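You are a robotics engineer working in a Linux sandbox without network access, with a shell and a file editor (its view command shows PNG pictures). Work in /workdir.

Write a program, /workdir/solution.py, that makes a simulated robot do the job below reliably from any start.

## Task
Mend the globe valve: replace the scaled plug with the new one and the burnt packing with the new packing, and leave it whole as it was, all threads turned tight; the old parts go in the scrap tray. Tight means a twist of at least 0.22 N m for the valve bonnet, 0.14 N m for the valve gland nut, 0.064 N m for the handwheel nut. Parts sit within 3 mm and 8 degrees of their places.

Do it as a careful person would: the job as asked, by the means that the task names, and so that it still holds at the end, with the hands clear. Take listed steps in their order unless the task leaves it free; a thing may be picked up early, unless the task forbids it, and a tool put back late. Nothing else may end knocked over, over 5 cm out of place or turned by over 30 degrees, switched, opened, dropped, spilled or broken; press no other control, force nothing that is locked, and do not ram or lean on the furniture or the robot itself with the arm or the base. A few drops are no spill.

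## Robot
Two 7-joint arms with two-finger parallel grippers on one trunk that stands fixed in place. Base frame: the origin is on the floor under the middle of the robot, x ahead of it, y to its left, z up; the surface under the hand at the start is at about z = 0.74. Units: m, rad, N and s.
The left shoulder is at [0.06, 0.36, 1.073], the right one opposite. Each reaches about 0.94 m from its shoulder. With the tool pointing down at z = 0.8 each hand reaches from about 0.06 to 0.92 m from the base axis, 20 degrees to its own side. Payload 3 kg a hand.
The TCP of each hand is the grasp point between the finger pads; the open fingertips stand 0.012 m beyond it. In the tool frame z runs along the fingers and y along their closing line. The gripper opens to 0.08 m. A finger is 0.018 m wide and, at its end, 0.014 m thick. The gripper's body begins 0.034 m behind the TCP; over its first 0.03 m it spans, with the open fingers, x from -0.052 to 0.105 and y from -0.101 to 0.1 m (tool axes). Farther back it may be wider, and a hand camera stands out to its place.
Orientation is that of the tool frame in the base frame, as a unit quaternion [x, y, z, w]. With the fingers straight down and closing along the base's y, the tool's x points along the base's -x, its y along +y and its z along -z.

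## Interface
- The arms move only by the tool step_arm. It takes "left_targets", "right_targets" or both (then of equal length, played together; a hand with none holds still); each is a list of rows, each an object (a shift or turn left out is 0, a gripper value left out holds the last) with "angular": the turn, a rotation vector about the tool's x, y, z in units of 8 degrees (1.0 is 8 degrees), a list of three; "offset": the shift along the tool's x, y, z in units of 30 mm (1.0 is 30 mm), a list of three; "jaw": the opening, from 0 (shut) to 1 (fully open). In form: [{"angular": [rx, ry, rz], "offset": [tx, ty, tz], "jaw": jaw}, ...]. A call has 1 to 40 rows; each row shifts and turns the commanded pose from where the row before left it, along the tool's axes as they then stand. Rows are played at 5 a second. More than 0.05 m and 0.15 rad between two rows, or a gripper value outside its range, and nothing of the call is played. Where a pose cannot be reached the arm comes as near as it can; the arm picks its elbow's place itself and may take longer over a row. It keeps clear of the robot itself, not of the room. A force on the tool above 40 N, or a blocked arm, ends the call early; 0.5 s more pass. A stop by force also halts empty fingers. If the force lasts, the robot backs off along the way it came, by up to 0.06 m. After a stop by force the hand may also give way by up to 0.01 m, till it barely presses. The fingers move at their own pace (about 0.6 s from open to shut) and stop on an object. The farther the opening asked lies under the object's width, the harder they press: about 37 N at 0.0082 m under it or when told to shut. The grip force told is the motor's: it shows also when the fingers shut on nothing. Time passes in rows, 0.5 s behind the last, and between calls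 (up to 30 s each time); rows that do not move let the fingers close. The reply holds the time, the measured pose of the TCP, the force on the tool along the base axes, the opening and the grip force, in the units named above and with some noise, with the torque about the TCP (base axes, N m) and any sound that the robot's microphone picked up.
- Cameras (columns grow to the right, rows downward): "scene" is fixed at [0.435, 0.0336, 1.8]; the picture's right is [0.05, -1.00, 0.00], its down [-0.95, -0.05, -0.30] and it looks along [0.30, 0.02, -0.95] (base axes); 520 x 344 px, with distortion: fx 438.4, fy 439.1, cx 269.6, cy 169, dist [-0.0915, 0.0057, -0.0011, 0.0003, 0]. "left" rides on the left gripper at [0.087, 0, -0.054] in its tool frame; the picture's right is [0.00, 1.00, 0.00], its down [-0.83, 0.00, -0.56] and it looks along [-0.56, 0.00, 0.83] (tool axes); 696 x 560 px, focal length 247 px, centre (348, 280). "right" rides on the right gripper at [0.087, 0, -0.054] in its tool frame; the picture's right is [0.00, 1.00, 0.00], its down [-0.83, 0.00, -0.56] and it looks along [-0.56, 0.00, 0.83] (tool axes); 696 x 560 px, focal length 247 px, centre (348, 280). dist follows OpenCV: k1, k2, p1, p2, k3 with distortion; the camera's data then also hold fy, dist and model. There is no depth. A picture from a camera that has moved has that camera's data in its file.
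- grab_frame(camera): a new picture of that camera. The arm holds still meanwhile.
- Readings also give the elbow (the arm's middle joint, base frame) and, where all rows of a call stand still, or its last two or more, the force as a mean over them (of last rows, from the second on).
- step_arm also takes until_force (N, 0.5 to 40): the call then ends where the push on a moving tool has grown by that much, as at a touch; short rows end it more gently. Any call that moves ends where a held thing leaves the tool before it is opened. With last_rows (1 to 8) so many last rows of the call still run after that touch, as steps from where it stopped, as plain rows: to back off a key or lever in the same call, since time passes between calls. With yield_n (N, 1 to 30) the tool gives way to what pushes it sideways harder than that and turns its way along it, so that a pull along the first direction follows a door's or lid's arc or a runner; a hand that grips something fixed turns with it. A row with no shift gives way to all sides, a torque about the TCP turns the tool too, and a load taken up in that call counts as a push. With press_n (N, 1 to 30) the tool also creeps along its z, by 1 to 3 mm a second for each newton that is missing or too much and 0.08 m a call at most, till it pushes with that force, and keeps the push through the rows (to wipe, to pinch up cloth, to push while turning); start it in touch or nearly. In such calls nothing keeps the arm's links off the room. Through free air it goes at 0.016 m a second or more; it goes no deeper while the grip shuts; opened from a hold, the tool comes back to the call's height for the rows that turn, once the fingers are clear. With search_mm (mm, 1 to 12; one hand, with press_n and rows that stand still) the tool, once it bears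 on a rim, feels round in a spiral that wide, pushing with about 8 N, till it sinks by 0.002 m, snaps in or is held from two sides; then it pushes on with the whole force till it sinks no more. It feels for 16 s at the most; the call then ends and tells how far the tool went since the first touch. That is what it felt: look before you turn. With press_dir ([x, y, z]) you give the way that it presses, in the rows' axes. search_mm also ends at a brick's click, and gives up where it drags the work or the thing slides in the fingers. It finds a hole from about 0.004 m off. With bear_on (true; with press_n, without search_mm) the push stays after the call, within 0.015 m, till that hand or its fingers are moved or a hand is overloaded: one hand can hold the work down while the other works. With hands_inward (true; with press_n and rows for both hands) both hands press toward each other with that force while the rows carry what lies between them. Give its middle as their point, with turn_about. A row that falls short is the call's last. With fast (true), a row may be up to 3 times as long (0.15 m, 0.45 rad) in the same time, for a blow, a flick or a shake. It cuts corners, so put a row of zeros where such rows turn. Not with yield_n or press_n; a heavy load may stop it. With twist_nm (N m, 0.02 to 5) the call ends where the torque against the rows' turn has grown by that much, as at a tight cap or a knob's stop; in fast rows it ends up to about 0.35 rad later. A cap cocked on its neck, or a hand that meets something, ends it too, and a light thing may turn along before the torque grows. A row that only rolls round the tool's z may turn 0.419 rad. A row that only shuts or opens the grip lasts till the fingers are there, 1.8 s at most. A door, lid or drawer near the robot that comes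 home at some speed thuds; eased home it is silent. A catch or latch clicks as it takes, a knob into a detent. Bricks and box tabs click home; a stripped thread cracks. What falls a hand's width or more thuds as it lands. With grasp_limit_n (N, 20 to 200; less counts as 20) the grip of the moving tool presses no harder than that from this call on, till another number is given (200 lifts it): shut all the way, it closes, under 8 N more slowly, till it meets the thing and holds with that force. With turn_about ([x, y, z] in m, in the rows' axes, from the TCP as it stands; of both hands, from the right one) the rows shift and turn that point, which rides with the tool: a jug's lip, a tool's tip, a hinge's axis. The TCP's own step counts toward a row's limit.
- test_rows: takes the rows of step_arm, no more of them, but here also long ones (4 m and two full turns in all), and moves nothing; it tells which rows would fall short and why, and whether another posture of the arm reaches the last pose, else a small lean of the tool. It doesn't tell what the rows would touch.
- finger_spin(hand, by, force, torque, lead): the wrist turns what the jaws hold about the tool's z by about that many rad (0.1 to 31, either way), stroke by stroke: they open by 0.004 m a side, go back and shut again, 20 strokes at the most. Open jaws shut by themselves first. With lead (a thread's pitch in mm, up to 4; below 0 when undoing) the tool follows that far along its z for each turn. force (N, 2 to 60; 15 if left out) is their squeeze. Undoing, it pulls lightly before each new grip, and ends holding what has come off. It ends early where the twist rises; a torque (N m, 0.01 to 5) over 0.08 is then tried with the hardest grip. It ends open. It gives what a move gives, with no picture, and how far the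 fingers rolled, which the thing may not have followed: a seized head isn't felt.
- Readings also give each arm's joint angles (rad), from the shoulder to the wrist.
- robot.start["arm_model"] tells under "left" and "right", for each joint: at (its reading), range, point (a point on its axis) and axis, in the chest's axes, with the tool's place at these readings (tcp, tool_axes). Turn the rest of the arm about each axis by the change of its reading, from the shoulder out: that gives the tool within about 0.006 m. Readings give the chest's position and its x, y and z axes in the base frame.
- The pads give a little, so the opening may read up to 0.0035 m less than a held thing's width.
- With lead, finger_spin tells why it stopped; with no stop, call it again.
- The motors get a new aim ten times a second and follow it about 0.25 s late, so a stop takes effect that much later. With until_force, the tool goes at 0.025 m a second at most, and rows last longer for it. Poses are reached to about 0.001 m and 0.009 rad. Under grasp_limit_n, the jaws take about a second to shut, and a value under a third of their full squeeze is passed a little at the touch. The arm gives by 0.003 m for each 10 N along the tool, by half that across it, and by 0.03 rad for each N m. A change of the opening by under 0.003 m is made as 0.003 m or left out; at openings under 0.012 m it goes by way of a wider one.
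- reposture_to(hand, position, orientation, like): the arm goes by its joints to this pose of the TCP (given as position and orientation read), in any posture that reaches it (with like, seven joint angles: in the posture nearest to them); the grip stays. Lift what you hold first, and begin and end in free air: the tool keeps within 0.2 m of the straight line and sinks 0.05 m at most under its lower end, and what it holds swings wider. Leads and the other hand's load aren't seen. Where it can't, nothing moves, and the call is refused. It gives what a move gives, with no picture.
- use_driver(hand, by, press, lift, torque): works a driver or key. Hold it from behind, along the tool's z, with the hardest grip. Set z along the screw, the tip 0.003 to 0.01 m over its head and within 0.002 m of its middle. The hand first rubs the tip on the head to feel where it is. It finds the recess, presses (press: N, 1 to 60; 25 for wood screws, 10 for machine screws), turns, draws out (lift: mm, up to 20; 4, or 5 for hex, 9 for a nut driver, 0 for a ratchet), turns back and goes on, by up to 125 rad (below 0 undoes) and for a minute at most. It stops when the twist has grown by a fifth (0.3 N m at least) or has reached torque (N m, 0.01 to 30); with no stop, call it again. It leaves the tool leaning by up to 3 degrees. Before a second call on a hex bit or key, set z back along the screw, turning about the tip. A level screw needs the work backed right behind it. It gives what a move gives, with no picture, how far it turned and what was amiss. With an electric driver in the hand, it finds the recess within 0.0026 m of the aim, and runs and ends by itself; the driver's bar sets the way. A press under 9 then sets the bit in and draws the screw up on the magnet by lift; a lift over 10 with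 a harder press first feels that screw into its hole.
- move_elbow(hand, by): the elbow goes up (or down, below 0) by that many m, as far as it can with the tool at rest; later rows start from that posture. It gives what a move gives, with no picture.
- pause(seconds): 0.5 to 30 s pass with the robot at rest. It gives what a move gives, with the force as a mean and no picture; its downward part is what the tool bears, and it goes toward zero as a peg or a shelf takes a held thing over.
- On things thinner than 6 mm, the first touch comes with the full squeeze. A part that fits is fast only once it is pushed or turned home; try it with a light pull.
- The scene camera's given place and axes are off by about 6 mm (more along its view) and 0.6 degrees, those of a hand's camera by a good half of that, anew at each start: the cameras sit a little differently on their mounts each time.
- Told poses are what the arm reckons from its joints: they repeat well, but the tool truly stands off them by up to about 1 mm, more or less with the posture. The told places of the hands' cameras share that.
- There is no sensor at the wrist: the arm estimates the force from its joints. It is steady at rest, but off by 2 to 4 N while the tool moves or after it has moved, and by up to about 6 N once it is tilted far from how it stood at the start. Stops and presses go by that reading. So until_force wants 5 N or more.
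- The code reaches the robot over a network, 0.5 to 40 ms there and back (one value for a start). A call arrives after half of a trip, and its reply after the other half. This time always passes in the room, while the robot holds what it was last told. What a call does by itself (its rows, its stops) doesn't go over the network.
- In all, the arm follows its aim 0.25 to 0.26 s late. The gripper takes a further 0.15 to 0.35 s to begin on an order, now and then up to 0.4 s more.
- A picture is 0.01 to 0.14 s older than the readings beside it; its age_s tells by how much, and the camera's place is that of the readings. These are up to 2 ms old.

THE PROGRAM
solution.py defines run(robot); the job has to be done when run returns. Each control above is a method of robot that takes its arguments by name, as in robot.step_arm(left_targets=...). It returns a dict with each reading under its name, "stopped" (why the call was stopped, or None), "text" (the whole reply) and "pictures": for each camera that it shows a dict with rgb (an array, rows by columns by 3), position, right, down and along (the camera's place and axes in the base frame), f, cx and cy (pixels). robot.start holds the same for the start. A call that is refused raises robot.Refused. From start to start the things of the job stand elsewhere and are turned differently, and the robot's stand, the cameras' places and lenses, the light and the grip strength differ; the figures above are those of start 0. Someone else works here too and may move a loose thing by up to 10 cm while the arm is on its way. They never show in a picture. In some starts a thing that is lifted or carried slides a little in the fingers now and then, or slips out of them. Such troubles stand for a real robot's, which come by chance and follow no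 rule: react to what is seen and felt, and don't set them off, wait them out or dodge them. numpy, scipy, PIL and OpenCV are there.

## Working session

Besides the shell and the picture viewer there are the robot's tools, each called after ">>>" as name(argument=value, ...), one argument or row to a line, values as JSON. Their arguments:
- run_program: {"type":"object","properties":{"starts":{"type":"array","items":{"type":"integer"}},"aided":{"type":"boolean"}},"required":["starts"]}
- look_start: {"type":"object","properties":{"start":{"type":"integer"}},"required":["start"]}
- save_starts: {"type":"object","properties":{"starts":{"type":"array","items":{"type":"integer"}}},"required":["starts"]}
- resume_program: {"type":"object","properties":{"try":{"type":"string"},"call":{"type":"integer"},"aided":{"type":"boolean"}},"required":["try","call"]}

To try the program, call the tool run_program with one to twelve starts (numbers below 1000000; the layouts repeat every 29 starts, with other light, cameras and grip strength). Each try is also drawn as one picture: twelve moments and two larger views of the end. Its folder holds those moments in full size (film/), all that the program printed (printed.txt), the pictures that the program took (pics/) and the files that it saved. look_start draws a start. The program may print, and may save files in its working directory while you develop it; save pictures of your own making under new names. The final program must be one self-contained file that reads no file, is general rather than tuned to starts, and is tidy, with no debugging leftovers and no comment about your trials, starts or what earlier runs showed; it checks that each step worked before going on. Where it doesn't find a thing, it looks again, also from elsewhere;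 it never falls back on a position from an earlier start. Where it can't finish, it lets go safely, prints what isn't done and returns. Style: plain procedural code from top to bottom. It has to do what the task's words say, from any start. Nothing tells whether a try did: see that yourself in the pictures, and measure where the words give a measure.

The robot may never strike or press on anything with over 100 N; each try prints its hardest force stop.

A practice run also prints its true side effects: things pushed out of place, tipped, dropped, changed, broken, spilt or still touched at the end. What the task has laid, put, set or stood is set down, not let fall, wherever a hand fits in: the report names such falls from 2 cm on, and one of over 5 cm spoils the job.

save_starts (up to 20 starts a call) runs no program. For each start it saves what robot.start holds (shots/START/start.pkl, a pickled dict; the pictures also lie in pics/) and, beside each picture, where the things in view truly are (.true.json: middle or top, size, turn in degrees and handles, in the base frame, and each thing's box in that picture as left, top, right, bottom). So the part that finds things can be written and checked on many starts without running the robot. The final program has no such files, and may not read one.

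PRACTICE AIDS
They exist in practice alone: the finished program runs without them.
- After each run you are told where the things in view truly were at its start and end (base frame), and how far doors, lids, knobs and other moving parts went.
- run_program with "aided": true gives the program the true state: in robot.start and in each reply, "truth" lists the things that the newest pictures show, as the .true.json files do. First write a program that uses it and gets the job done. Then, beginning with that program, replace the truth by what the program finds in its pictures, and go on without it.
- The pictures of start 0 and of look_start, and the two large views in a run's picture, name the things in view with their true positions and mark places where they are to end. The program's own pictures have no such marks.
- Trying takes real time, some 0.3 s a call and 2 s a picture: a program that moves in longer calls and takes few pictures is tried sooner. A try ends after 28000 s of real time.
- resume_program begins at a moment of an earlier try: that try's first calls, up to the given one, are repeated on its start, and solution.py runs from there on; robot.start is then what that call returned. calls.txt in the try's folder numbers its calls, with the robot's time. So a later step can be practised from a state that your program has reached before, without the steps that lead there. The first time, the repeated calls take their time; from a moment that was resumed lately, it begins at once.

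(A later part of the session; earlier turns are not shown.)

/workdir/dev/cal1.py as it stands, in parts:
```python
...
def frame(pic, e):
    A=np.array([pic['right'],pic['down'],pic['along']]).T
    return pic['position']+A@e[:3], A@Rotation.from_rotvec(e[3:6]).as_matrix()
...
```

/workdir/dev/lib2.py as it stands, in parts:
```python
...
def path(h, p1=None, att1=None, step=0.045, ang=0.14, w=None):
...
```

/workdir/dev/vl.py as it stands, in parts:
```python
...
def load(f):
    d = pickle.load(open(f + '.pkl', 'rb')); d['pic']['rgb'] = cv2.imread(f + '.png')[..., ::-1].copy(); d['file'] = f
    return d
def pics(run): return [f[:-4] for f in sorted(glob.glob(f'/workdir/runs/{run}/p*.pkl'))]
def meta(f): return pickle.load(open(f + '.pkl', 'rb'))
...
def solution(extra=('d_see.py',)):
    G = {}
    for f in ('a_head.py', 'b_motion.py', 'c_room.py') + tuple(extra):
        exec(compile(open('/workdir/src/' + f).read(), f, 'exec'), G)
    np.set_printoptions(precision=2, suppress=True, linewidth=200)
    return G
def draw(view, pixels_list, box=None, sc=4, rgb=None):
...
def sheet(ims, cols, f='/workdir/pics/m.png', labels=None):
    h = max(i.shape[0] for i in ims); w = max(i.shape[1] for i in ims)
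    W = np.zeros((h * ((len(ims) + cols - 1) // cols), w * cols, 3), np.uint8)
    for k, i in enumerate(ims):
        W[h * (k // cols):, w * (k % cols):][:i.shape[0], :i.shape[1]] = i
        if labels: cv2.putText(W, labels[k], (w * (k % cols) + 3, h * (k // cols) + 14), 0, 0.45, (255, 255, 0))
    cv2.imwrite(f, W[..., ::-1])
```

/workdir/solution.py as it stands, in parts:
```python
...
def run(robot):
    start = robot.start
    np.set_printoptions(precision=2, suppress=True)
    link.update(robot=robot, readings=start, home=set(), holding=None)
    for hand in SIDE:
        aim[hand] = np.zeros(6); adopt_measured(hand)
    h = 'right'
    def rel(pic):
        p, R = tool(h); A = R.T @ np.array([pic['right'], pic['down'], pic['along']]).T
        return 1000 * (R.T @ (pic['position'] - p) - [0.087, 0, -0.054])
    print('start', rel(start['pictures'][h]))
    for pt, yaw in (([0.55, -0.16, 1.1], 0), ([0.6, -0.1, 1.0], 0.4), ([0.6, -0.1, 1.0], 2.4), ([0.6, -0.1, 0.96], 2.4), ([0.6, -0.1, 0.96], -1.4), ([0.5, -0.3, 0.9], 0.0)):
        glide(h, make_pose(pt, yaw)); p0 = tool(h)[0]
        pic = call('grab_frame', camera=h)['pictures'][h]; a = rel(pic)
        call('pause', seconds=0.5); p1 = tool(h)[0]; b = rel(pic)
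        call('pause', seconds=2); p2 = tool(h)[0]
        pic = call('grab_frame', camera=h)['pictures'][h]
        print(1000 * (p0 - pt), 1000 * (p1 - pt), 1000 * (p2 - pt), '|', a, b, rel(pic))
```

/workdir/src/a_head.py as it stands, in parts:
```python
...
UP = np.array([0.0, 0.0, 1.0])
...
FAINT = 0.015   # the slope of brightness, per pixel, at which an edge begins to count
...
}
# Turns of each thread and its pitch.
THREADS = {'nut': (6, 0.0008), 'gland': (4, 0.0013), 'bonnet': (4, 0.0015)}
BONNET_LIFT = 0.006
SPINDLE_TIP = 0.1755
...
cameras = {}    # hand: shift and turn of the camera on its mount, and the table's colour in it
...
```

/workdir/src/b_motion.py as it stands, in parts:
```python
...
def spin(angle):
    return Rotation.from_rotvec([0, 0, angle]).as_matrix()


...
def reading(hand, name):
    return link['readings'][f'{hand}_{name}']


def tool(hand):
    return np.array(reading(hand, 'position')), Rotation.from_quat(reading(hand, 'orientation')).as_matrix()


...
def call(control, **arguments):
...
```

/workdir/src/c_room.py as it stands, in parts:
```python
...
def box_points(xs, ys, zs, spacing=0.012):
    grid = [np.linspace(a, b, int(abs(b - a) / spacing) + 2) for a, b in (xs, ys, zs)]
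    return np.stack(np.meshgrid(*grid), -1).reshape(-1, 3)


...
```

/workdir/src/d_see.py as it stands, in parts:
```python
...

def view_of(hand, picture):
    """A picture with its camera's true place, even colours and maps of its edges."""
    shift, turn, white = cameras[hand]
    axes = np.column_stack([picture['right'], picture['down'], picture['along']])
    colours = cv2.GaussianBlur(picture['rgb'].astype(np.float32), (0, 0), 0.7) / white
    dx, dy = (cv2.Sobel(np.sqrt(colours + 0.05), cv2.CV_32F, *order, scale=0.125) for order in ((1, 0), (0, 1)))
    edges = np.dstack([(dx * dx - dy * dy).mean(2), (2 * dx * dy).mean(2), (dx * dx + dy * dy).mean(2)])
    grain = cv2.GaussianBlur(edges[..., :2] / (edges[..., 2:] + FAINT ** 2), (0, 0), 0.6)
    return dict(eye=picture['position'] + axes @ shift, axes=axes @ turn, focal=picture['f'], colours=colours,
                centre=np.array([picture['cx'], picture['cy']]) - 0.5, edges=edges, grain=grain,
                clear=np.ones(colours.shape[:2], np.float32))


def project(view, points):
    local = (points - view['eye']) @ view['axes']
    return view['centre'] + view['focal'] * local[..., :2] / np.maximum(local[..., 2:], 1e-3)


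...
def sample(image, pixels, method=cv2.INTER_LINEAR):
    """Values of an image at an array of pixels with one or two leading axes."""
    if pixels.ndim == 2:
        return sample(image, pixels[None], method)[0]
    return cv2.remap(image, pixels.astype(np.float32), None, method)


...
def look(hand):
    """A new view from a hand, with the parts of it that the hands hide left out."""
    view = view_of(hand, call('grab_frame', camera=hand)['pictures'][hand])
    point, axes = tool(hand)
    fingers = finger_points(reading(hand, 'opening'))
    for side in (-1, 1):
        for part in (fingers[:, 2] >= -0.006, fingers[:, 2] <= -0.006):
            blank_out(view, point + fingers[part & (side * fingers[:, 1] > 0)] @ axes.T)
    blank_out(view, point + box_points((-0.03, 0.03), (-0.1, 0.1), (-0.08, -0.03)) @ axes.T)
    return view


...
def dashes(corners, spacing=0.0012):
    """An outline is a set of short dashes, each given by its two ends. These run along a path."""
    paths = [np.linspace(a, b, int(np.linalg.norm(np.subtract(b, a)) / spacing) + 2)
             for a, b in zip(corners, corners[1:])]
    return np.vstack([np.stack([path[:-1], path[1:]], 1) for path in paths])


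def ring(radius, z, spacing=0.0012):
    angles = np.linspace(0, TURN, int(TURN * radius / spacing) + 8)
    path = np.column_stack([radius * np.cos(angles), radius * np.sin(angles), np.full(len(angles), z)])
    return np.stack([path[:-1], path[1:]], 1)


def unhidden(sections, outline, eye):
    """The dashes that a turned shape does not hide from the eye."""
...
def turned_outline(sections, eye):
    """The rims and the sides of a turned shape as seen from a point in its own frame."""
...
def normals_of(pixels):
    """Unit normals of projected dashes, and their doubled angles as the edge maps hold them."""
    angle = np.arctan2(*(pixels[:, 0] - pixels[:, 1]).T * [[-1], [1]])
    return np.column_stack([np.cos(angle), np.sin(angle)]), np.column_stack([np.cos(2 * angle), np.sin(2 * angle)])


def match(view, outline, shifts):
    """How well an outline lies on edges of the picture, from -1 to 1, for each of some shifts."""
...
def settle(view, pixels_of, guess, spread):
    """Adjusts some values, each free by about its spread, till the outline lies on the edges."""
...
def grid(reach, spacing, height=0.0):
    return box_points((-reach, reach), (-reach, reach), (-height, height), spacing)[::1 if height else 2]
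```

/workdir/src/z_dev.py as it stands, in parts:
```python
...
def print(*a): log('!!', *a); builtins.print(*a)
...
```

```bash
cd /workdir; python - <<'E'
s=open('src/d_see.py').read()
a=s.index("def view_of"); b=s.index("def project")
s=s[:a]+'''def view_of(picture, camera, point, axes):
    """A picture taken with the tool at this pose: the camera's place, even colours and maps of the edges."""
    colours = cv2.GaussianBlur(picture['rgb'].astype(np.float32), (0, 0), 0.7) / camera['white']
    dx, dy = (cv2.Sobel(np.sqrt(colours + 0.05), cv2.CV_32F, *order, scale=0.125) for order in ((1, 0), (0, 1)))
    edges = np.dstack([(dx * dx - dy * dy).mean(2), (2 * dx * dy).mean(2), (dx * dx + dy * dy).mean(2)])
    grain = cv2.GaussianBlur(edges[..., :2] / (edges[..., 2:] + FAINT ** 2), (0, 0), 0.6)
    return dict(eye=point + axes @ camera['place'], axes=axes @ camera['axes'], focal=picture['f'],
                centre=np.array([picture['cx'], picture['cy']]) - 0.5, colours=colours, edges=edges, grain=grain,
                clear=np.ones(colours.shape[:2], np.float32))


'''+s[b:]
s=s.replace('''    view = view_of(hand, call('grab_frame', camera=hand)['pictures'][hand])
    point, axes = tool(hand)
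''','''    call('pause', seconds=0.5)
    point, axes = tool(hand)
    view = view_of(call('grab_frame', camera=hand)['pictures'][hand], cameras[hand], point, axes)
''')
s+='''

def pad_outline(opening):
    """The straight edges of the two black pads, in the tool's frame."""
    pad = np.vstack([dashes(np.array(path) / 1000 + PAD_SHIFT, 0.0007) for path in (
        [(9, 1.8, 12), (9, 9.38, 12), (9, 9.38, -2.4)],
        [(7, 7.96, -3.39), (-7.44, 7.96, -3.39), (-7.44, -0.24, -3.39), (-7.44, -0.24, 1.6)])]) + [0, opening / 2, 0]
    return np.vstack([pad, pad * [1, -1, 1]])


def calibrate(hand):
    """Finds how the camera really sits on the hand from where it sees the pads. False if it can't make them out."""
    picture = call('grab_frame', camera=hand)['pictures'][hand]
    point, axes = tool(hand)
    camera = {'place': axes.T @ (picture['position'] - point),
              'axes': axes.T @ np.column_stack([picture['right'], picture['down'], picture['along']]),
              'white': np.median(picture['rgb'][:280].reshape(-1, 3), 0).astype(np.float32)}
    view = view_of(picture, camera, np.zeros(3), np.eye(3))
    pads, shifts = pad_outline(reading(hand, 'opening')), grid(0.013, 0.001, 0.013)
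    scores = np.concatenate([match(view, pads[::2], some) for some in np.array_split(shifts, 4)])

    def roll(values):
        return Rotation.from_rotvec(values[3] * camera['axes'][:, 2]).as_matrix()
    values = settle(view, lambda trial: project(view, pads @ roll(trial).T + trial[:3]),
                    [*shifts[scores.argmax()], 0], np.full(4, 0.01))
    camera.update(place=roll(values).T @ (camera['place'] - values[:3]), axes=roll(values).T @ camera['axes'])
    cameras[hand] = camera
    return scores.max() > 0.6
'''
open('src/d_see.py','w').write(s)
s=open('src/a_head.py').read()
s=s.replace("BONNET_LIFT =","PAD_SHIFT = np.array([0.0003, 0, -0.0024])\nBONNET_LIFT =")
open('src/a_head.py','w').write(s)
E
cat >> dev/vl.py <<'E'
from scipy.spatial.transform import Rotation
MP = np.array([0.0868, 0, -0.0534]); MA = np.array([[0, -0.8269, -0.5623], [1, 0, 0], [0, -0.5623, 0.8269]]); MA /= np.linalg.norm(MA, axis=0)
def stage(G, d):
    """makes the solution's functions see this stored picture"""
    h = d['hand']; pic = d['pic']; st = dict(d['state'])
    if not d.get('settled'):
        R = np.array([pic['right'], pic['down'], pic['along']]).T @ MA.T
        st[h + '_position'] = pic['position'] - R @ MP; st[h + '_orientation'] = Rotation.from_matrix(R).as_quat()
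    G['link'].update(readings=st, holding=d.get('holding'))
    G['call'] = lambda c, **a: {'pictures': {h: pic}}
    for k in ('held', 'loose', 'fitted', 'scene'): G[k].clear(); G[k].update(pickle.loads(pickle.dumps(d[k])))
    return h
def views(G, run, want=lambda d: True):
    G['cameras'].clear()
    for f in pics(run):
        m = meta(f)
        if m['hand'] not in G['cameras']:
            h = stage(G, load(f)); assert G['calibrate'](h), f
        if want(m):
            d = load(f); h = stage(G, d); yield d, G['look'](h)
RUNS = ['030_start1','030_start3','031_start0','031_start5','031_start9','031_start14','031_start18','031_start23']
E
cat > dev/prof.py <<'E'
P = {
 'body': [[(11.2,70),(22,55),(22,68),(19.5,73),(13.7,73),(13.7,82),(11.2,82)]],
 'bonnet': [[(5.5,0),(20.7,0),(20.7,15),(14,20),(14,40),(9.5,40),(9.5,48),(5.5,48)]],
 'spindle': [[(0,0),(9,0),(9,17),(5,17),(5,71),(3.5,71),(3.5,80),(2.4,80),(2.4,91),(0,91)]],
 'old packing': [[(5.4,0),(8.4,0),(8.4,11),(5.4,11)]],
 'follower': [[(5.4,0),(8.4,0),(8.4,9),(5.4,9)]],
 'gland': [[(5.5,0),(14.5,0),(14.5,32),(5.5,32)]],
 'wheel': [[(21,2),(27,2),(27,9),(21,9)],[(3,0),(8,0),(8,10),(12.5,10),(12.5,14),(3,14)]],
 'nut': [[(2.5,0),(8.3,0),(8.3,13),(2.5,13)]],
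 'old plug': [[(0,0),(4,0),(4,8),(10.5,14),(10.5,18),(7.3,21),(7.3,35),(5.6,35),(5.6,50),(0,50)]],
}
P['new packing']=P['old packing']; P['new plug']=P['old plug']
E
cat > dev/hough.py <<'E'
import sys; sys.path.insert(0,'/workdir/dev')
import vl, pickle, numpy as np, prof
G=vl.solution(); globals().update({k:v for k,v in G.items() if not k.startswith('__')})
def secs(stack): return [np.array(s)/1000+[0,z] for n,z in stack.items() for s in prof.P[n]]
def locate(v,S,foot,zfree=0.0003):
    O=turned_outline(S,v['eye']-foot); sh=grid(0.005,0.0007); m=match(v,O+foot,sh)
    x=settle(v,lambda x:project(v,O+foot+x),sh[m.argmax()],np.array([.003,.003,zfree])); return foot+x,O,m.max()
def hough(v,foot,zs):
    rs=np.arange(0.001,0.030,0.00025); H=np.zeros((len(zs),len(rs)))
    e=v['eye']-foot; a0=np.arctan2(e[1],e[0]); a=a0+np.linspace(-1.9,1.9,41); c=np.c_[np.cos(a),np.sin(a),0*a]; c=np.stack([c[:-1],c[1:]],1)
    for j,r in enumerate(rs):
        px=project(v,foot+c*r+zs[:,None,None,None]*UP); dd=normals_of(px.reshape(-1,2,2))[1].reshape(len(zs),-1,2)
        H[:,j]=((sample(v['grain'],px.mean(2))*dd).sum(2)*sample(v['clear'],px.mean(2))).mean(1)
    return H
acc={}
for run in vl.RUNS:
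    for d,v in vl.views(G,run,lambda m:m['tag'] in('calib','valve') or m['tag'].startswith('loose')):
        if d['tag'].startswith('loose'):
            n=d['tag'][6:]; stack={n:0}; foot=d['loose'][n]['foot']; key='L '+n.replace('old ','').replace('new ',''); zs=np.arange(0.07,-0.003,-0.00025)
            if n=='spindle': continue
        else:
            if abs(v['axes'][2,2])<0.7: continue
            stack={'body':0,**d['fitted']}; foot=d['scene']['valve']; top=max(stack,key=lambda n:(stack[n]+(0 if n!='spindle' else 0.02)))
            key='V '+top+('+6' if d['fitted'].get('bonnet',0)>0.075 else ''); zs=np.arange(0.185,0.045,-0.00025)
        f,O,m=locate(v,secs(stack),np.array(foot))
        if m>0.15: acc.setdefault(key,[]).append(hough(v,f,zs))
pickle.dump(acc,open('/tmp/acc.pkl','wb')); print({k:len(v) for k,v in acc.items()})
E
time python dev/hough.py
```

```text
{'V nut': 44, 'L nut': 10, 'V wheel': 10, 'L wheel': 8, 'V follower': 16, 'L gland': 8, 'L follower': 8, 'V old packing': 11, 'V old packing+6': 3, 'L packing': 9, 'V spindle+6': 5, 'V old plug': 2, 'L plug': 6, 'V body': 2, 'V new plug': 2, 'V new packing+6': 2, 'V follower+6': 2}
real	1m41.656s
user	1m41.419s
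sys	0m0.657s
```

```bash
cd /workdir; cat > dev/hshow.py <<'E'
import sys; sys.path.insert(0,'/workdir/dev')
import pickle,numpy as np,cv2,vl
acc=pickle.load(open('/tmp/acc.pkl','rb'))
def show(k,z0,sc=2):
    H=np.mean(acc[k],0); im=cv2.applyColorMap((np.clip(H/0.7,0,1)**1.5*255).astype(np.uint8),cv2.COLORMAP_INFERNO)[...,::-1]
    im=cv2.resize(np.ascontiguousarray(im),None,fx=sc,fy=sc,interpolation=cv2.INTER_LINEAR)
    for z in range(int(z0)//5*5,int(z0-len(H)/4),-5):
        y=int(((z0-z)*4+.5)*sc); im[y:y+1,::5]=(0,200,0); cv2.putText(im,str(z),(im.shape[1]-26,y-1),0,0.35,(0,255,0))
    for r in range(5,30,5): im[::5,int(((r-1)*4+.5)*sc)]=(0,200,200)
    Hs=cv2.GaussianBlur(H,(0,0),1); pk=(Hs==cv2.dilate(Hs,np.ones((7,5))))&(Hs>0.3)
    print(k,[(round(1+j/4,2),round(z0-i/4,2),round(float(Hs[i,j]),2)) for i,j in np.argwhere(pk).tolist()])
    return im
ks=['V nut','V wheel','V follower','V old packing','V spindle+6','V old plug','V body']
vl.sheet([show(k,185) for k in ks],7,'/workdir/pics/m1.png',ks)
ks=[k for k in acc if k[0]=='L']
vl.sheet([show(k,70) for k in ks],7,'/workdir/pics/m2.png',ks)
E
python dev/hshow.py
```

```text
V nut [(3.5, 183.0, 0.84), (8.75, 182.5, 0.84), (9.0, 173.5, 0.75), (25.0, 169.75, 0.53), (12.5, 168.0, 0.69), (26.5, 166.5, 0.6), (22.5, 164.75, 0.76), (27.75, 162.0, 0.72), (27.75, 159.75, 0.72), (23.0, 153.75, 0.44), (14.0, 145.5, 0.38), (14.5, 93.75, 0.42), (20.5, 87.75, 0.53), (21.5, 72.25, 0.31), (23.75, 47.75, 0.39)]
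V wheel [(4.0, 169.75, 0.38), (12.75, 169.0, 0.43), (24.25, 168.5, 0.3), (2.0, 167.75, 0.49), (12.75, 166.25, 0.45), (22.5, 165.0, 0.43), (21.25, 162.5, 0.42), (27.5, 162.25, 0.45), (28.0, 159.5, 0.46), (7.75, 159.0, 0.3), (5.25, 155.75, 0.33), (14.0, 145.5, 0.31), (15.0, 141.25, 0.31), (15.5, 136.0, 0.31), (14.5, 113.5, 0.32), (17.25, 101.75, 0.41), (14.75, 95.25, 0.54), (20.75, 89.25, 0.62), (8.25, 78.75, 0.32), (23.25, 56.25, 0.39), (23.75, 48.5, 0.35)]
V follower [(5.0, 154.75, 0.51), (14.25, 146.0, 0.43), (6.0, 145.0, 0.54), (14.5, 143.0, 0.49), (6.75, 141.25, 0.43), (7.5, 136.25, 0.34), (9.25, 134.0, 0.37), (14.0, 111.75, 0.46), (14.75, 94.25, 0.66), (20.75, 88.0, 0.73), (22.0, 73.0, 0.36), (23.5, 55.25, 0.37), (24.25, 46.5, 0.4)]
V old packing [(4.75, 156.5, 0.55), (7.5, 134.25, 0.55), (5.0, 131.25, 0.64), (8.75, 130.5, 0.49), (9.0, 122.0, 0.78), (13.5, 110.75, 0.55), (14.5, 93.0, 0.7), (20.75, 87.25, 0.75), (22.0, 72.5, 0.33), (23.75, 52.5, 0.37), (7.25, 51.25, 0.3), (24.25, 47.0, 0.38)]
V spindle+6 [(1.5, 164.0, 0.42), (4.75, 154.25, 0.55), (4.75, 144.75, 0.33), (5.0, 131.5, 0.38), (6.0, 126.5, 0.72), (9.25, 125.0, 0.48), (13.5, 119.0, 0.56), (13.5, 117.25, 0.57), (11.0, 111.0, 0.41), (14.75, 99.75, 0.63), (20.75, 93.75, 0.72), (21.25, 81.5, 0.42), (21.5, 75.75, 0.43), (8.75, 61.0, 0.34), (23.5, 55.25, 0.37), (24.0, 46.0, 0.42)]
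V old plug [(5.75, 98.0, 0.36), (10.0, 86.0, 0.5), (7.5, 82.75, 0.8), (11.5, 82.5, 0.9), (18.0, 78.5, 0.37), (7.75, 77.25, 0.64), (14.25, 76.0, 0.34), (20.25, 72.25, 0.64), (17.0, 66.25, 0.53), (23.0, 55.75, 0.32), (24.25, 49.75, 0.3), (25.25, 45.25, 0.35)]
V body [(3.25, 149.0, 0.4), (3.75, 135.25, 0.41), (6.0, 134.75, 0.34), (6.75, 122.25, 0.44), (10.5, 120.0, 0.58), (10.25, 116.0, 0.64), (4.75, 113.75, 0.38), (3.25, 103.5, 0.49), (11.5, 82.0, 0.89), (14.25, 82.0, 0.55), (18.5, 78.75, 0.31), (13.5, 75.0, 0.32), (20.25, 71.5, 0.63), (22.75, 60.0, 0.32), (13.5, 54.75, 0.32), (13.0, 53.25, 0.32), (25.5, 45.25, 0.37)]
L nut [(3.0, 13.0, 0.75), (8.75, 13.0, 0.74), (9.0, 5.0, 0.63)]
L wheel [(17.25, 20.75, 0.33), (24.5, 15.25, 0.55), (3.0, 14.25, 0.73), (12.75, 13.75, 0.82), (26.25, 12.25, 0.45), (22.5, 11.0, 0.77), (21.0, 8.0, 0.76), (27.5, 8.0, 0.82), (28.0, 6.0, 0.83)]
L gland [(5.5, 32.75, 0.93), (14.5, 31.0, 0.81), (14.75, 1.5, 0.65)]
L follower [(5.75, 9.5, 0.93), (8.5, 8.5, 0.91), (9.25, 1.75, 0.37), (11.5, 1.5, 0.33)]
L packing [(5.5, 10.75, 0.87), (8.75, 10.5, 0.77), (9.25, 2.25, 0.74)]
L plug [(5.75, 49.0, 0.5), (6.75, 36.75, 0.43), (7.5, 33.75, 0.44), (3.0, 31.5, 0.3), (8.75, 24.0, 0.37), (7.0, 20.25, 0.42), (10.75, 17.75, 0.59), (11.0, 15.25, 0.63), (7.5, 8.0, 0.46)]
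```

View /workdir/pics/m1.png

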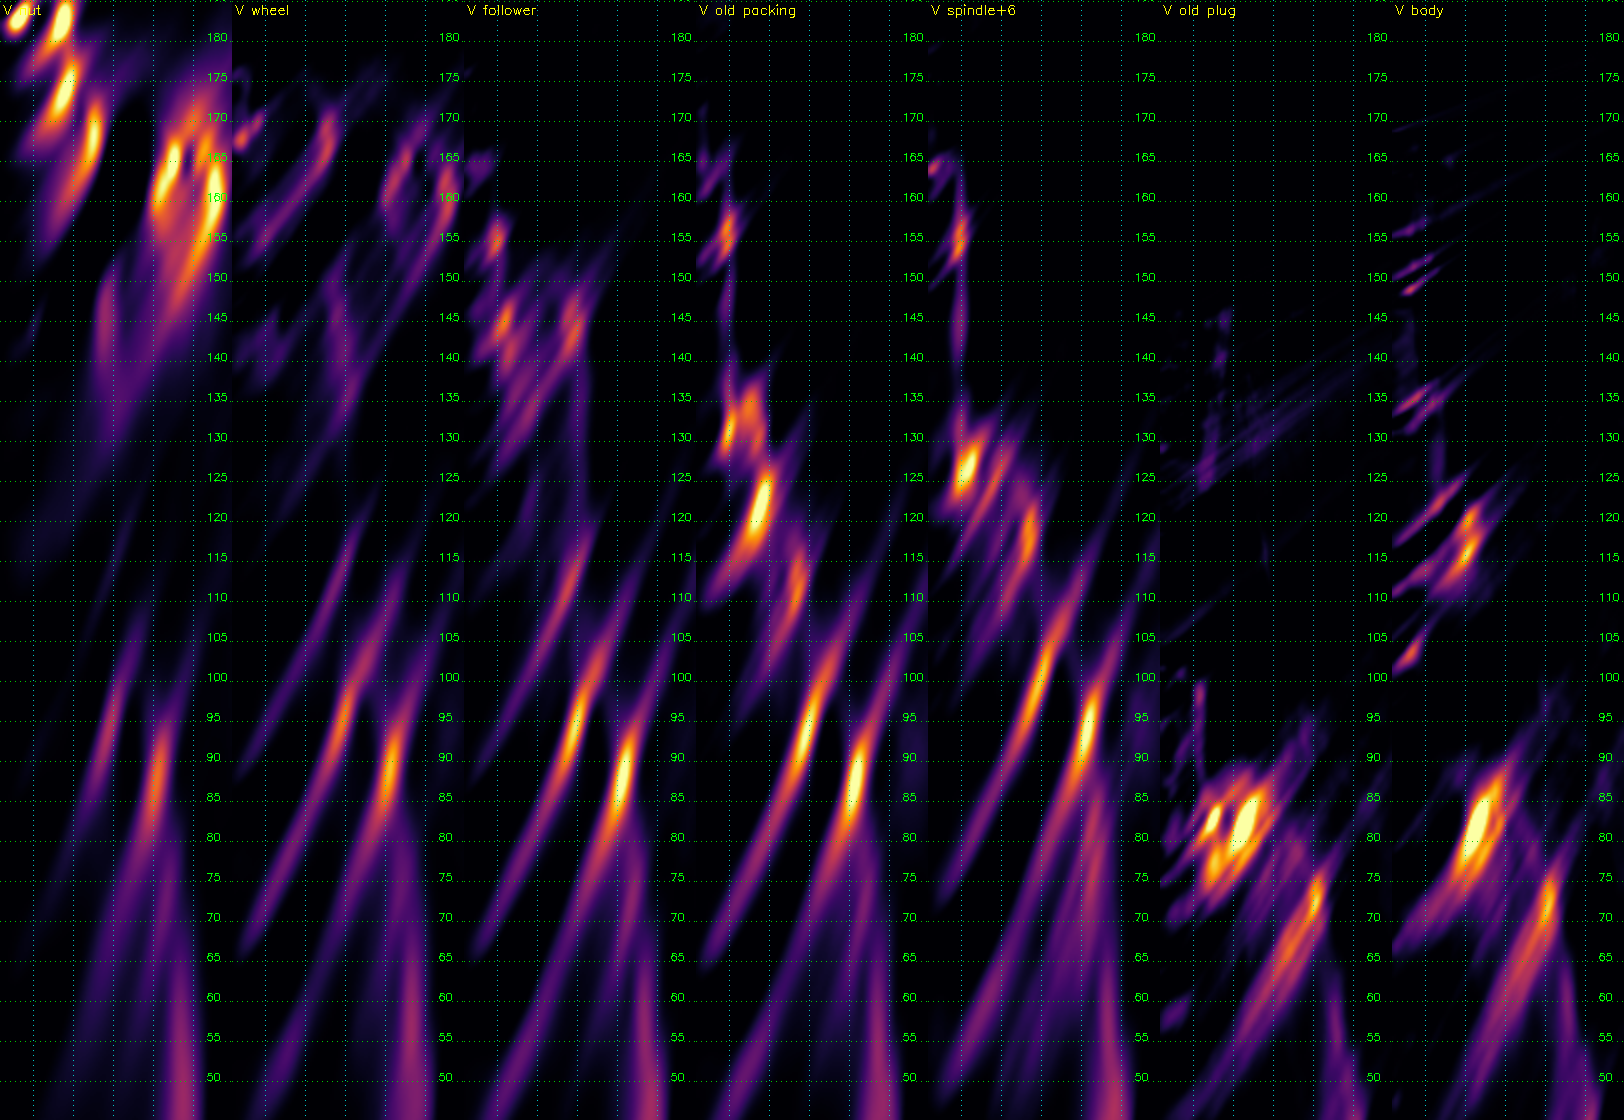

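```bash
cd /workdir; python - <<'E'
s=open('src/a_head.py').read()
s=s.replace("# Turns of each thread",'''# Half sections of the turned parts: radius and height in millimetres.
PACKING = [[(0, 0), (5.5, 0), (8.6, 0.3), (8.6, 10.7), (5.5, 11), (0, 11)]]
PLUG = [[(0, 0), (4, 0), (4, 8), (10.6, 14.5), (10.6, 17.7), (7.4, 20.5), (7.4, 34.5), (5.7, 35), (5.7, 49.5), (0, 50)]]
SECTIONS = {
    'body': [[(0, 72), (20.2, 72), (14.2, 75.5), (14.2, 82), (11.5, 82), (0, 82)]],
    'bonnet': [[(0, 0), (20.7, 0), (20.7, 15.6), (14.5, 21.2), (13.7, 39.5), (9.3, 40), (9.3, 47.5), (5.8, 48), (0, 48)]],
    'spindle': [[(0, 0), (4.9, 0), (4.9, 71.3), (2.3, 80), (2.3, 91), (0, 91.5)]],
    'follower': [[(0, 0), (5.7, 0), (8.5, 0.4), (8.5, 8.6), (5.7, 9), (0, 9)]],
    'gland': [[(0, 0), (14.6, 0.8), (14.6, 31), (5.6, 32), (0, 32)]],
    'wheel': [[(21, 2.7), (25.8, 0), (27.6, 2.9), (27.6, 7.2), (22.7, 10), (21, 7.3)],
              [(0, 10), (12.6, 10), (12.6, 13.7), (3, 14), (0, 14)]],
    'nut': [[(0, 4), (8.7, 4.3), (8.7, 12.8), (3, 13), (0, 13)]],
    'old packing': PACKING, 'new packing': PACKING, 'old plug': PLUG, 'new plug': PLUG,
}
# Turns of each thread''')
open('src/a_head.py','w').write(s)
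E
cat > dev/cons.py <<'E'
import sys; sys.path.insert(0,'/workdir/dev')
import vl, pickle, numpy as np
G=vl.solution(); globals().update({k:v for k,v in G.items() if not k.startswith('__')})
def secs(stack): return [np.array(s)/1000+[0,z] for n,z in stack.items() for s in SECTIONS[n]]
def locate(v,S,foot,zfree=0.0001):
    O=turned_outline(S,v['eye']-foot); sh=grid(0.006,0.0007); m=match(v,O+foot,sh)
    x=settle(v,lambda x:project(v,O+foot+x),sh[m.argmax()],np.array([.003,.003,zfree])); return foot+x,O,m.max()
NAMES = {'nut': 'handwheel nut', 'wheel': 'red handwheel', 'gland': 'valve gland nut', 'follower': 'gland follower', 'old packing': 'burnt packing',
         'new packing': 'new packing', 'bonnet': 'valve bonnet', 'spindle': 'valve spindle', 'old plug': 'scaled plug', 'new plug': 'new plug'}
ims=[];lab=[];allc=[]
for run in vl.RUNS:
    out=[];cal={}
    for d,v in vl.views(G,run,lambda m:m['tag'] in('calib','valve') or m['tag'].startswith('loose')):
        if d['tag'].startswith('loose'):
            n=d['tag'][6:]; stack={n:0}; t=d['known'][NAMES[n]]; foot=np.array([*t['centre'][:2],t['foot_top_z'][0]])
            if n=='spindle': stack['bonnet']=0
        else:
            if abs(v['axes'][2,2])<0.7: continue
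            n='V'; stack={'body':0,**d['fitted']}; t=d['known'].get('globe valve body') or d['known']['red handwheel']; foot=np.array([*t['centre'][:2],0.74])
        f,O,m=locate(v,secs(stack),foot); f3,_,_=locate(v,secs(stack),foot,0.005)
        if d['tag']=='calib': cal.setdefault(d['hand'],[]).append((f-foot,v['eye']-foot-UP*0.16,tool(d['hand'])[1]))
        else: out.append(f"{d['file'][-3:]}{d['hand'][0]} {n[:5]} {(1000*(f-foot))[:2].round(1).tolist()} z{1000*(f3-foot)[2]:.1f} {m:.2f}")
        if run=='030_start1' and len(ims)<24: ims.append(vl.draw(v,[project(v,O+f)],sc=2)); lab.append(d['file'][-3:])
    if run in('030_start1','031_start0'): print(run,'; '.join(out))
    for h,c in cal.items():
        # position error = common + (tool-frame x bias, y bias) turned with the tool
        A=np.vstack([np.c_[np.eye(2),R[:2,:2]] for e,ey,R in c]); b=np.concatenate([e[:2] for e,_,_ in c]); x=np.linalg.lstsq(A,b,rcond=None)[0]
        print(run,h,'common',x[:2]*1000,'tool bias',x[2:]*1000,'res',np.abs(A@x-b).max().round(4)*1000); allc.append(x*1000)
print(np.mean(allc,0),np.std(allc,0)); vl.sheet(ims,8,labels=lab)
E
time python dev/cons.py
```

```text
030_start1 029r V [-0.8, 2.5] z0.8 0.29; 060r nut [-1.4, 1.5] z1.8 0.75; 069r V [-1.1, 1.2] z0.5 0.62; 081r wheel [-0.6, 1.3] z0.8 0.81; 085r V [-0.0, 2.4] z1.8 0.57; 109r gland [-0.7, 1.9] z1.2 0.80; 113r V [-0.3, 2.2] z0.5 0.53; 125r follo [-1.0, 1.0] z0.7 0.75; 129r V [-0.2, 1.8] z0.9 0.55; 174r V [-0.0, 1.9] z0.7 0.54; 186r old p [-0.7, 2.3] z1.3 0.81; 190r V [0.3, 2.0] z0.6 0.57; 202r spind [0.1, 1.4] z0.9 0.62; 206r V [-0.8, 1.2] z2.3 0.62; 218r old p [-0.4, 1.2] z0.5 0.58; 223r new p [-0.5, 2.3] z-0.3 0.61; 231r V [-0.7, 1.3] z2.2 0.67; 239r spind [-0.2, 1.4] z-0.2 0.62; 247r V [-0.2, 1.7] z3.3 0.42; 257l new p [-1.5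, 1.2] z2.2 0.85; 266l V [-0.2, 1.3] z1.8 0.53; 276r follo [-0.9, 1.1] z0.6 0.77; 285r V [0.2, 1.8] z1.6 0.55; 293r gland [-0.5, 1.8] z1.5 0.79; 301r V [0.5, 1.8] z1.1 0.55; 329r V [-0.2, 1.7] z1.1 0.53; 337r wheel [-0.6, 1.2] z1.0 0.80; 346r V [-0.1, 1.8] z1.4 0.53; 365r nut [-0.9, 1.4] z2.4 0.78; 374r V [0.2, 1.9] z0.4 0.19; 402r nut [-1.5, 1.2] z1.8 0.79; 410r V [-1.5, 1.5] z0.2 0.13
031_start0 049r V [-2.5, -0.2] z1.2 0.28; 080r nut [-3.4, 0.2] z2.2 0.72; 089r V [-2.4, -0.2] z1.9 0.57; 101r wheel [-4.6, -1.1] z-2.0 0.76; 105r V [-2.0, 0.5] z2.6 0.54; 131r gland [-4.2, -3.0] z-0.0 0.77; 135r V [-1.4, 1.1] z2.7 0.49; 147r follo [-2.6, -0.1] z0.8 0.69; 151r V [-2.5, 0.9] z2.2 0.55; 231r V [-1.1, 1.0] z3.1 0.52; 243r old p [-1.8, 0.4] z0.7 0.80; 247r V [-2.1, 0.9] z2.8 0.49; 259r V [-2.3, 0.7] z1.3 0.11
031_start0 left common [-0.68 -0.43] tool bias [ 1.26 -0.13] res 0.1
031_start0 right common [-2.45 -0.02] tool bias [0.69 0.11] res 0.2
031_start5 left common [ 0.02 -0.86] tool bias [0.25 0.1 ] res 0.2
031_start5 right common [-1.24 -0.81] tool bias [ 1.05 -0.2 ] res 0.3
031_start9 left common [-0.1   0.99] tool bias [0.89 0.08] res 0.3
031_start9 right common [-1.09  2.12] tool bias [0.46 0.01] res 0.1
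031_start14 left common [ 0.49 -0.45] tool bias [ 0.57 -0.01] res 0.2
031_start14 right common [-0.94 -0.74] tool bias [ 0.48 -0.15] res 0.1
031_start18 left common [-1.55 -0.7 ] tool bias [ 0.89 -0.29] res 0.1
031_start18 right common [-0.88  0.65] tool bias [ 0.71 -0.09] res 0.1
031_start23 left common [0.81 0.48] tool bias [ 0.46 -0.05] res 0.2
031_start23 right common [-0.88 -1.71] tool bias [ 1.58 -0.09] res 0.2
[-0.71 -0.12  0.77 -0.06] [0.86 0.99 0.37 0.12]
real	0m23.971s
user	0m23.660s
sys	0m0.845s
```

View /workdir/pics/m.png

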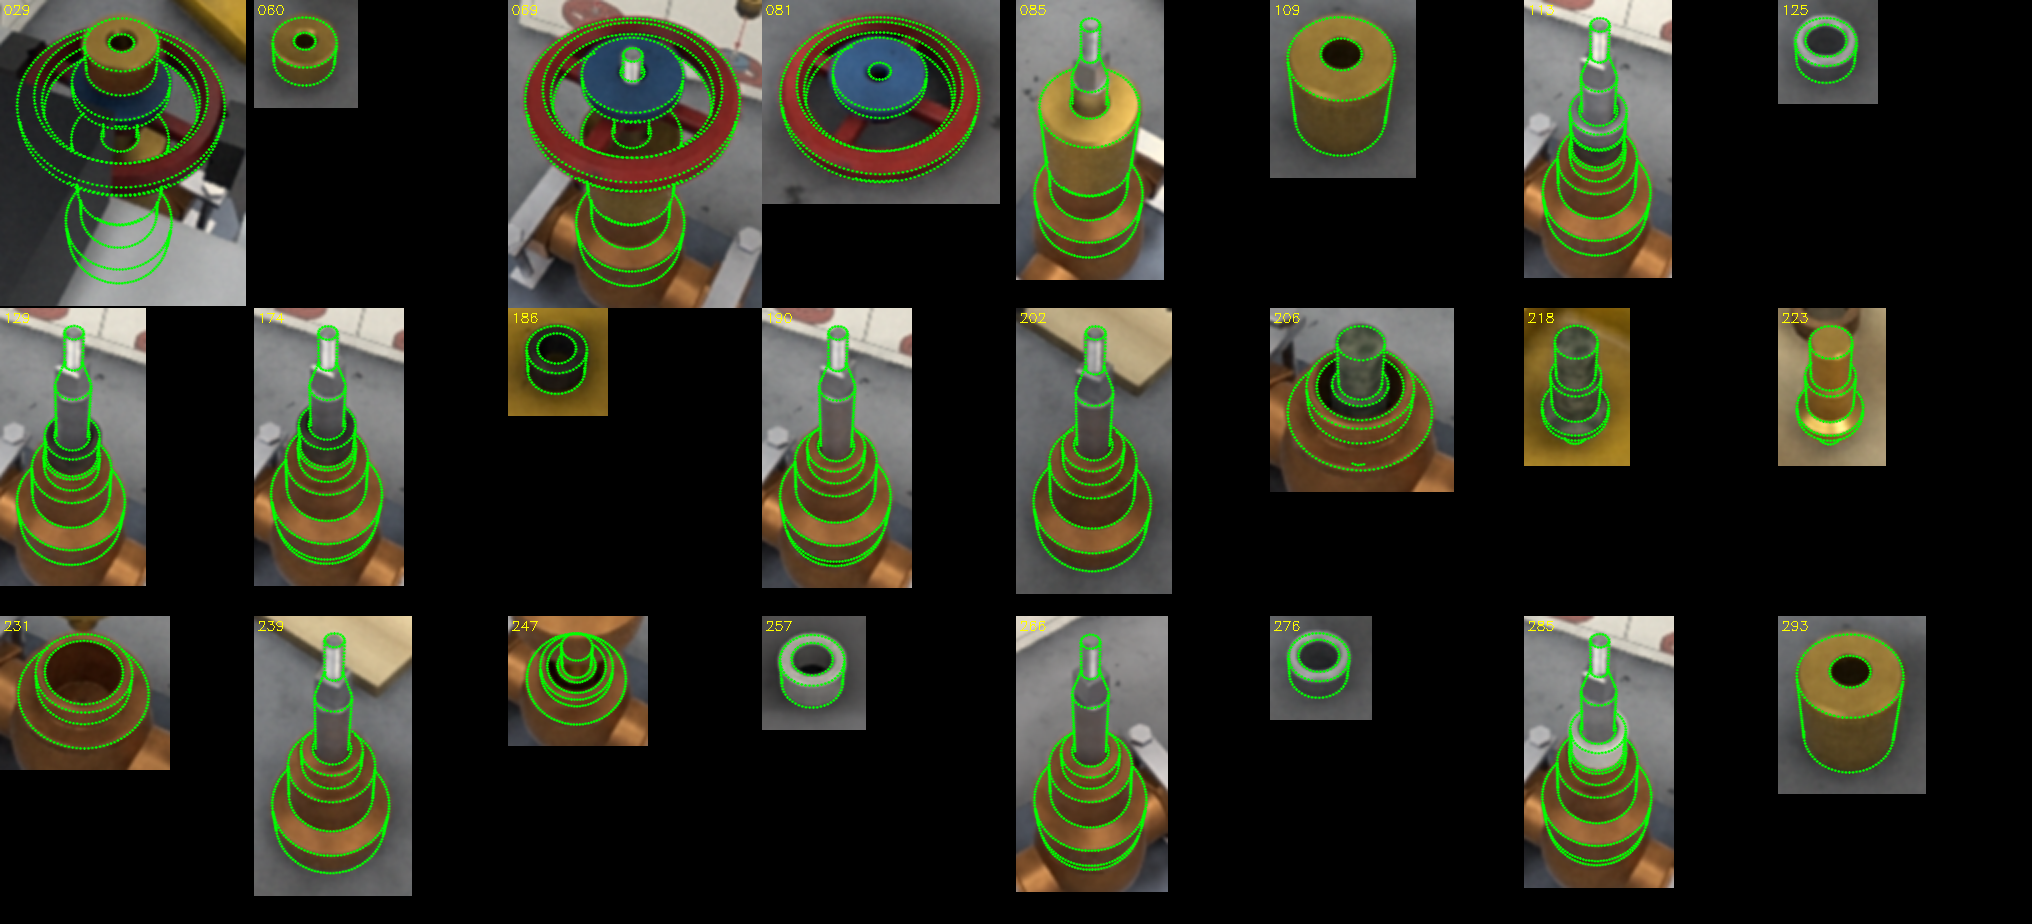

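```bash
cd /workdir; sed -i 's/PAD_SHIFT = np.array(\[0.0003, 0, -0.0024\])/PAD_SHIFT = np.array([-0.0004, 0, -0.0024])/' src/a_head.py; cat > dev/col.py <<'E'
exec(open('/workdir/dev/cons.py').read().split('ims=[];lab')[0])
S={}; ims=[]
def add(n,v,P):
    px=project(v,P); ok=(sample(v['clear'],px)>0.9)
    if ok.sum()>5: S.setdefault(n,[]).append(sample(v['colours'],px)[ok])
def skin(sections,eye):
    o=[ring(*(a*k+b*(1-k))) for s in sections for a,b in zip(s,s[1:]) if np.linalg.norm(a-b)>0.002 and min(a[0],b[0])>0 for k in (0.35,0.65)]
    return unhidden(sections,np.vstack(o),eye).mean(1)
def topv(v,c,z,w,sc):
    s=np.arange(w,-w,-0.001/sc); P=np.array([c[0],c[1],z])+s[:,None,None]*[1,0,0]+s[None,:,None]*[0,1,0]
    im=np.clip(sample(v['colours'],project(v,P),cv2.INTER_CUBIC)*120,0,255).astype(np.uint8)
    for k in range(0,len(s),10*sc): im[k,::5]=(0,255,0); im[::5,k]=(0,255,0)
    return im
for run in vl.RUNS:
    for d,v in vl.views(G,run,lambda m:m['tag'] in('survey','valve') or m['tag'].startswith('loose')):
        K=d['known']
        if d['tag'].startswith('loose'):
            n=d['tag'][6:]; stack={n:0}; t=K[NAMES[n]]; foot=np.array([*t['centre'][:2],t['foot_top_z'][0]])
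            if n=='spindle': stack={'bonnet':0}
            f,O,m=locate(v,secs(stack),foot); add(n,v,f+skin(secs(stack)[:1],v['eye']-f))
            if n=='wheel': add('washer',v,f+ring(0.008,0.014).mean(1))
            if n=='wheel' and run=='030_start1' and len(ims)==0: ims.append(topv(v,f,f[2]+0.007,0.03,8)); print('wheel yaw',t['yaw'])
        elif d['tag']=='survey':
            for n,k,z in (('tray','scrap tray',0.745),('board','valve spares board',0.749)):
                if k in K: add(n,v,(box_points((-.035,.035),(-.035,.035),(0,0),0.006)*(2 if n=='board' else 1))@spin(np.radians(K[k]['yaw'])).T+[*K[k]['centre'][:2],z])
            add('table',v,box_points((0.42,0.55),(-.3,.3),(0.74,0.74),0.01))
            if 'globe valve leaflet' in K: c=K['globe valve leaflet']['centre']; add('poster',v,box_points((-.075,-.075),(-.15,.15),(0.76,0.78),0.01)+[c[0],c[1],0])
            for n in ('new plug','new packing'):
                if n in K:
                    t=K[n]; foot=np.array([*t['centre'][:2],t['foot_top_z'][0]]); f,O,m=locate(v,secs({n:0}),foot)
                    if m>0.3: add('far '+n,v,f+skin(secs({n:0}),v['eye']-f))
        elif run=='030_start1' and d['file'][-3:]=='206':
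            f,O,m=locate(v,secs({'body':0,**d['fitted']}),d['scene']['valve']); ims+= [topv(v,f,0.74+0.060,0.08,4),topv(v,f,0.74+0.018,0.08,4)]
for n,c in S.items():
    F=[np.c_[x.mean(1),np.log((x[:,0]+.03)/(x[:,1]+.03)),np.log((x[:,1]+.03)/(x[:,2]+.03))] for x in c]; M=np.array([np.median(f,0) for f in F]); A=np.vstack(F)
    print(n.ljust(16),len(c),'light',np.percentile(A[:,0],[5,50,95]),'rg',np.percentile(A[:,1],[5,50,95]),'gb',np.percentile(A[:,2],[5,50,95]),'| medians',M.min(0),M.max(0))
vl.sheet(ims,3)
E
python dev/col.py
```

```text
wheel yaw -76.0
tray             45 light [0.94 1.19 1.38] rg [0.2  0.23 0.25] gb [0.84 1.09 1.28] | medians [0.97 0.2  0.87] [1.43 0.25 1.28]
board            56 light [0.79 1.37 1.61] rg [0.1  0.12 0.25] gb [0.24 0.27 0.38] | medians [1.13 0.1  0.25] [1.56 0.14 0.3 ]
table            51 light [0.85 1.04 1.19] rg [-0.01 -0.    0.01] gb [-0.03 -0.01  0.01] | medians [ 0.88 -0.01 -0.03] [1.21 0.01 0.  ]
far new plug     46 light [0.5  0.77 1.33] rg [0.09 0.2  0.33] gb [0.19 0.53 0.92] | medians [0.62 0.1  0.23] [0.94 0.28 0.7 ]
far new packing  44 light [0.75 1.42 1.89] rg [-0.    0.02  0.09] gb [0.01 0.06 0.17] | medians [ 0.88 -0.    0.02] [1.89 0.22 0.65]
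poster           36 light [0.51 1.47 1.86] rg [-0.03  0.03  0.38] gb [-0.03  0.07  0.32] | medians [0.68 0.02 0.05] [1.9  0.06 0.1 ]
nut              10 light [0.38 0.62 0.84] rg [0.17 0.24 0.27] gb [0.35 0.72 0.78] | medians [0.46 0.22 0.72] [0.83 0.27 0.74]
wheel            8 light [0.26 0.41 0.62] rg [0.57 0.96 1.27] gb [-0.01  0.07  0.15] | medians [0.37 0.94 0.06] [0.46 0.98 0.09]
washer           8 light [0.53 0.61 0.73] rg [-0.47 -0.42 -0.35] gb [-0.37 -0.34 -0.3 ] | medians [ 0.54 -0.45 -0.35] [ 0.72 -0.36 -0.31]
gland            8 light [0.43 0.8  0.88] rg [0.14 0.23 0.25] gb [0.26 0.72 0.76] | medians [0.77 0.22 0.71] [0.84 0.25 0.74]
follower         8 light [0.41 1.03 1.34] rg [-0.01  0.01  0.03] gb [-0.04 -0.    0.03] | medians [ 0.78  0.   -0.02] [1.21 0.03 0.02]
old packing      5 light [0.15 0.28 0.42] rg [0.07 0.12 0.26] gb [0.05 0.14 0.63] | medians [0.26 0.1  0.1 ] [0.37 0.16 0.2 ]
spindle          4 light [0.37 0.52 0.78] rg [0.22 0.41 0.46] gb [0.18 0.52 0.6 ] | medians [0.49 0.4  0.52] [0.56 0.42 0.53]
old plug         4 light [0.35 0.45 0.59] rg [-0.06 -0.01  0.14] gb [0.1  0.2  0.55] | medians [ 0.43 -0.02  0.18] [0.49 0.03 0.27]
new plug         2 light [0.53 0.67 1.38] rg [0.18 0.26 0.36] gb [0.46 0.72 1.01] | medians [0.63 0.25 0.7 ] [0.7  0.28 0.74]
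new packing      4 light [0.56 1.13 1.55] rg [0.01 0.03 0.04] gb [0.02 0.06 0.08] | medians [1.   0.02 0.05] [1.41 0.04 0.07]
```

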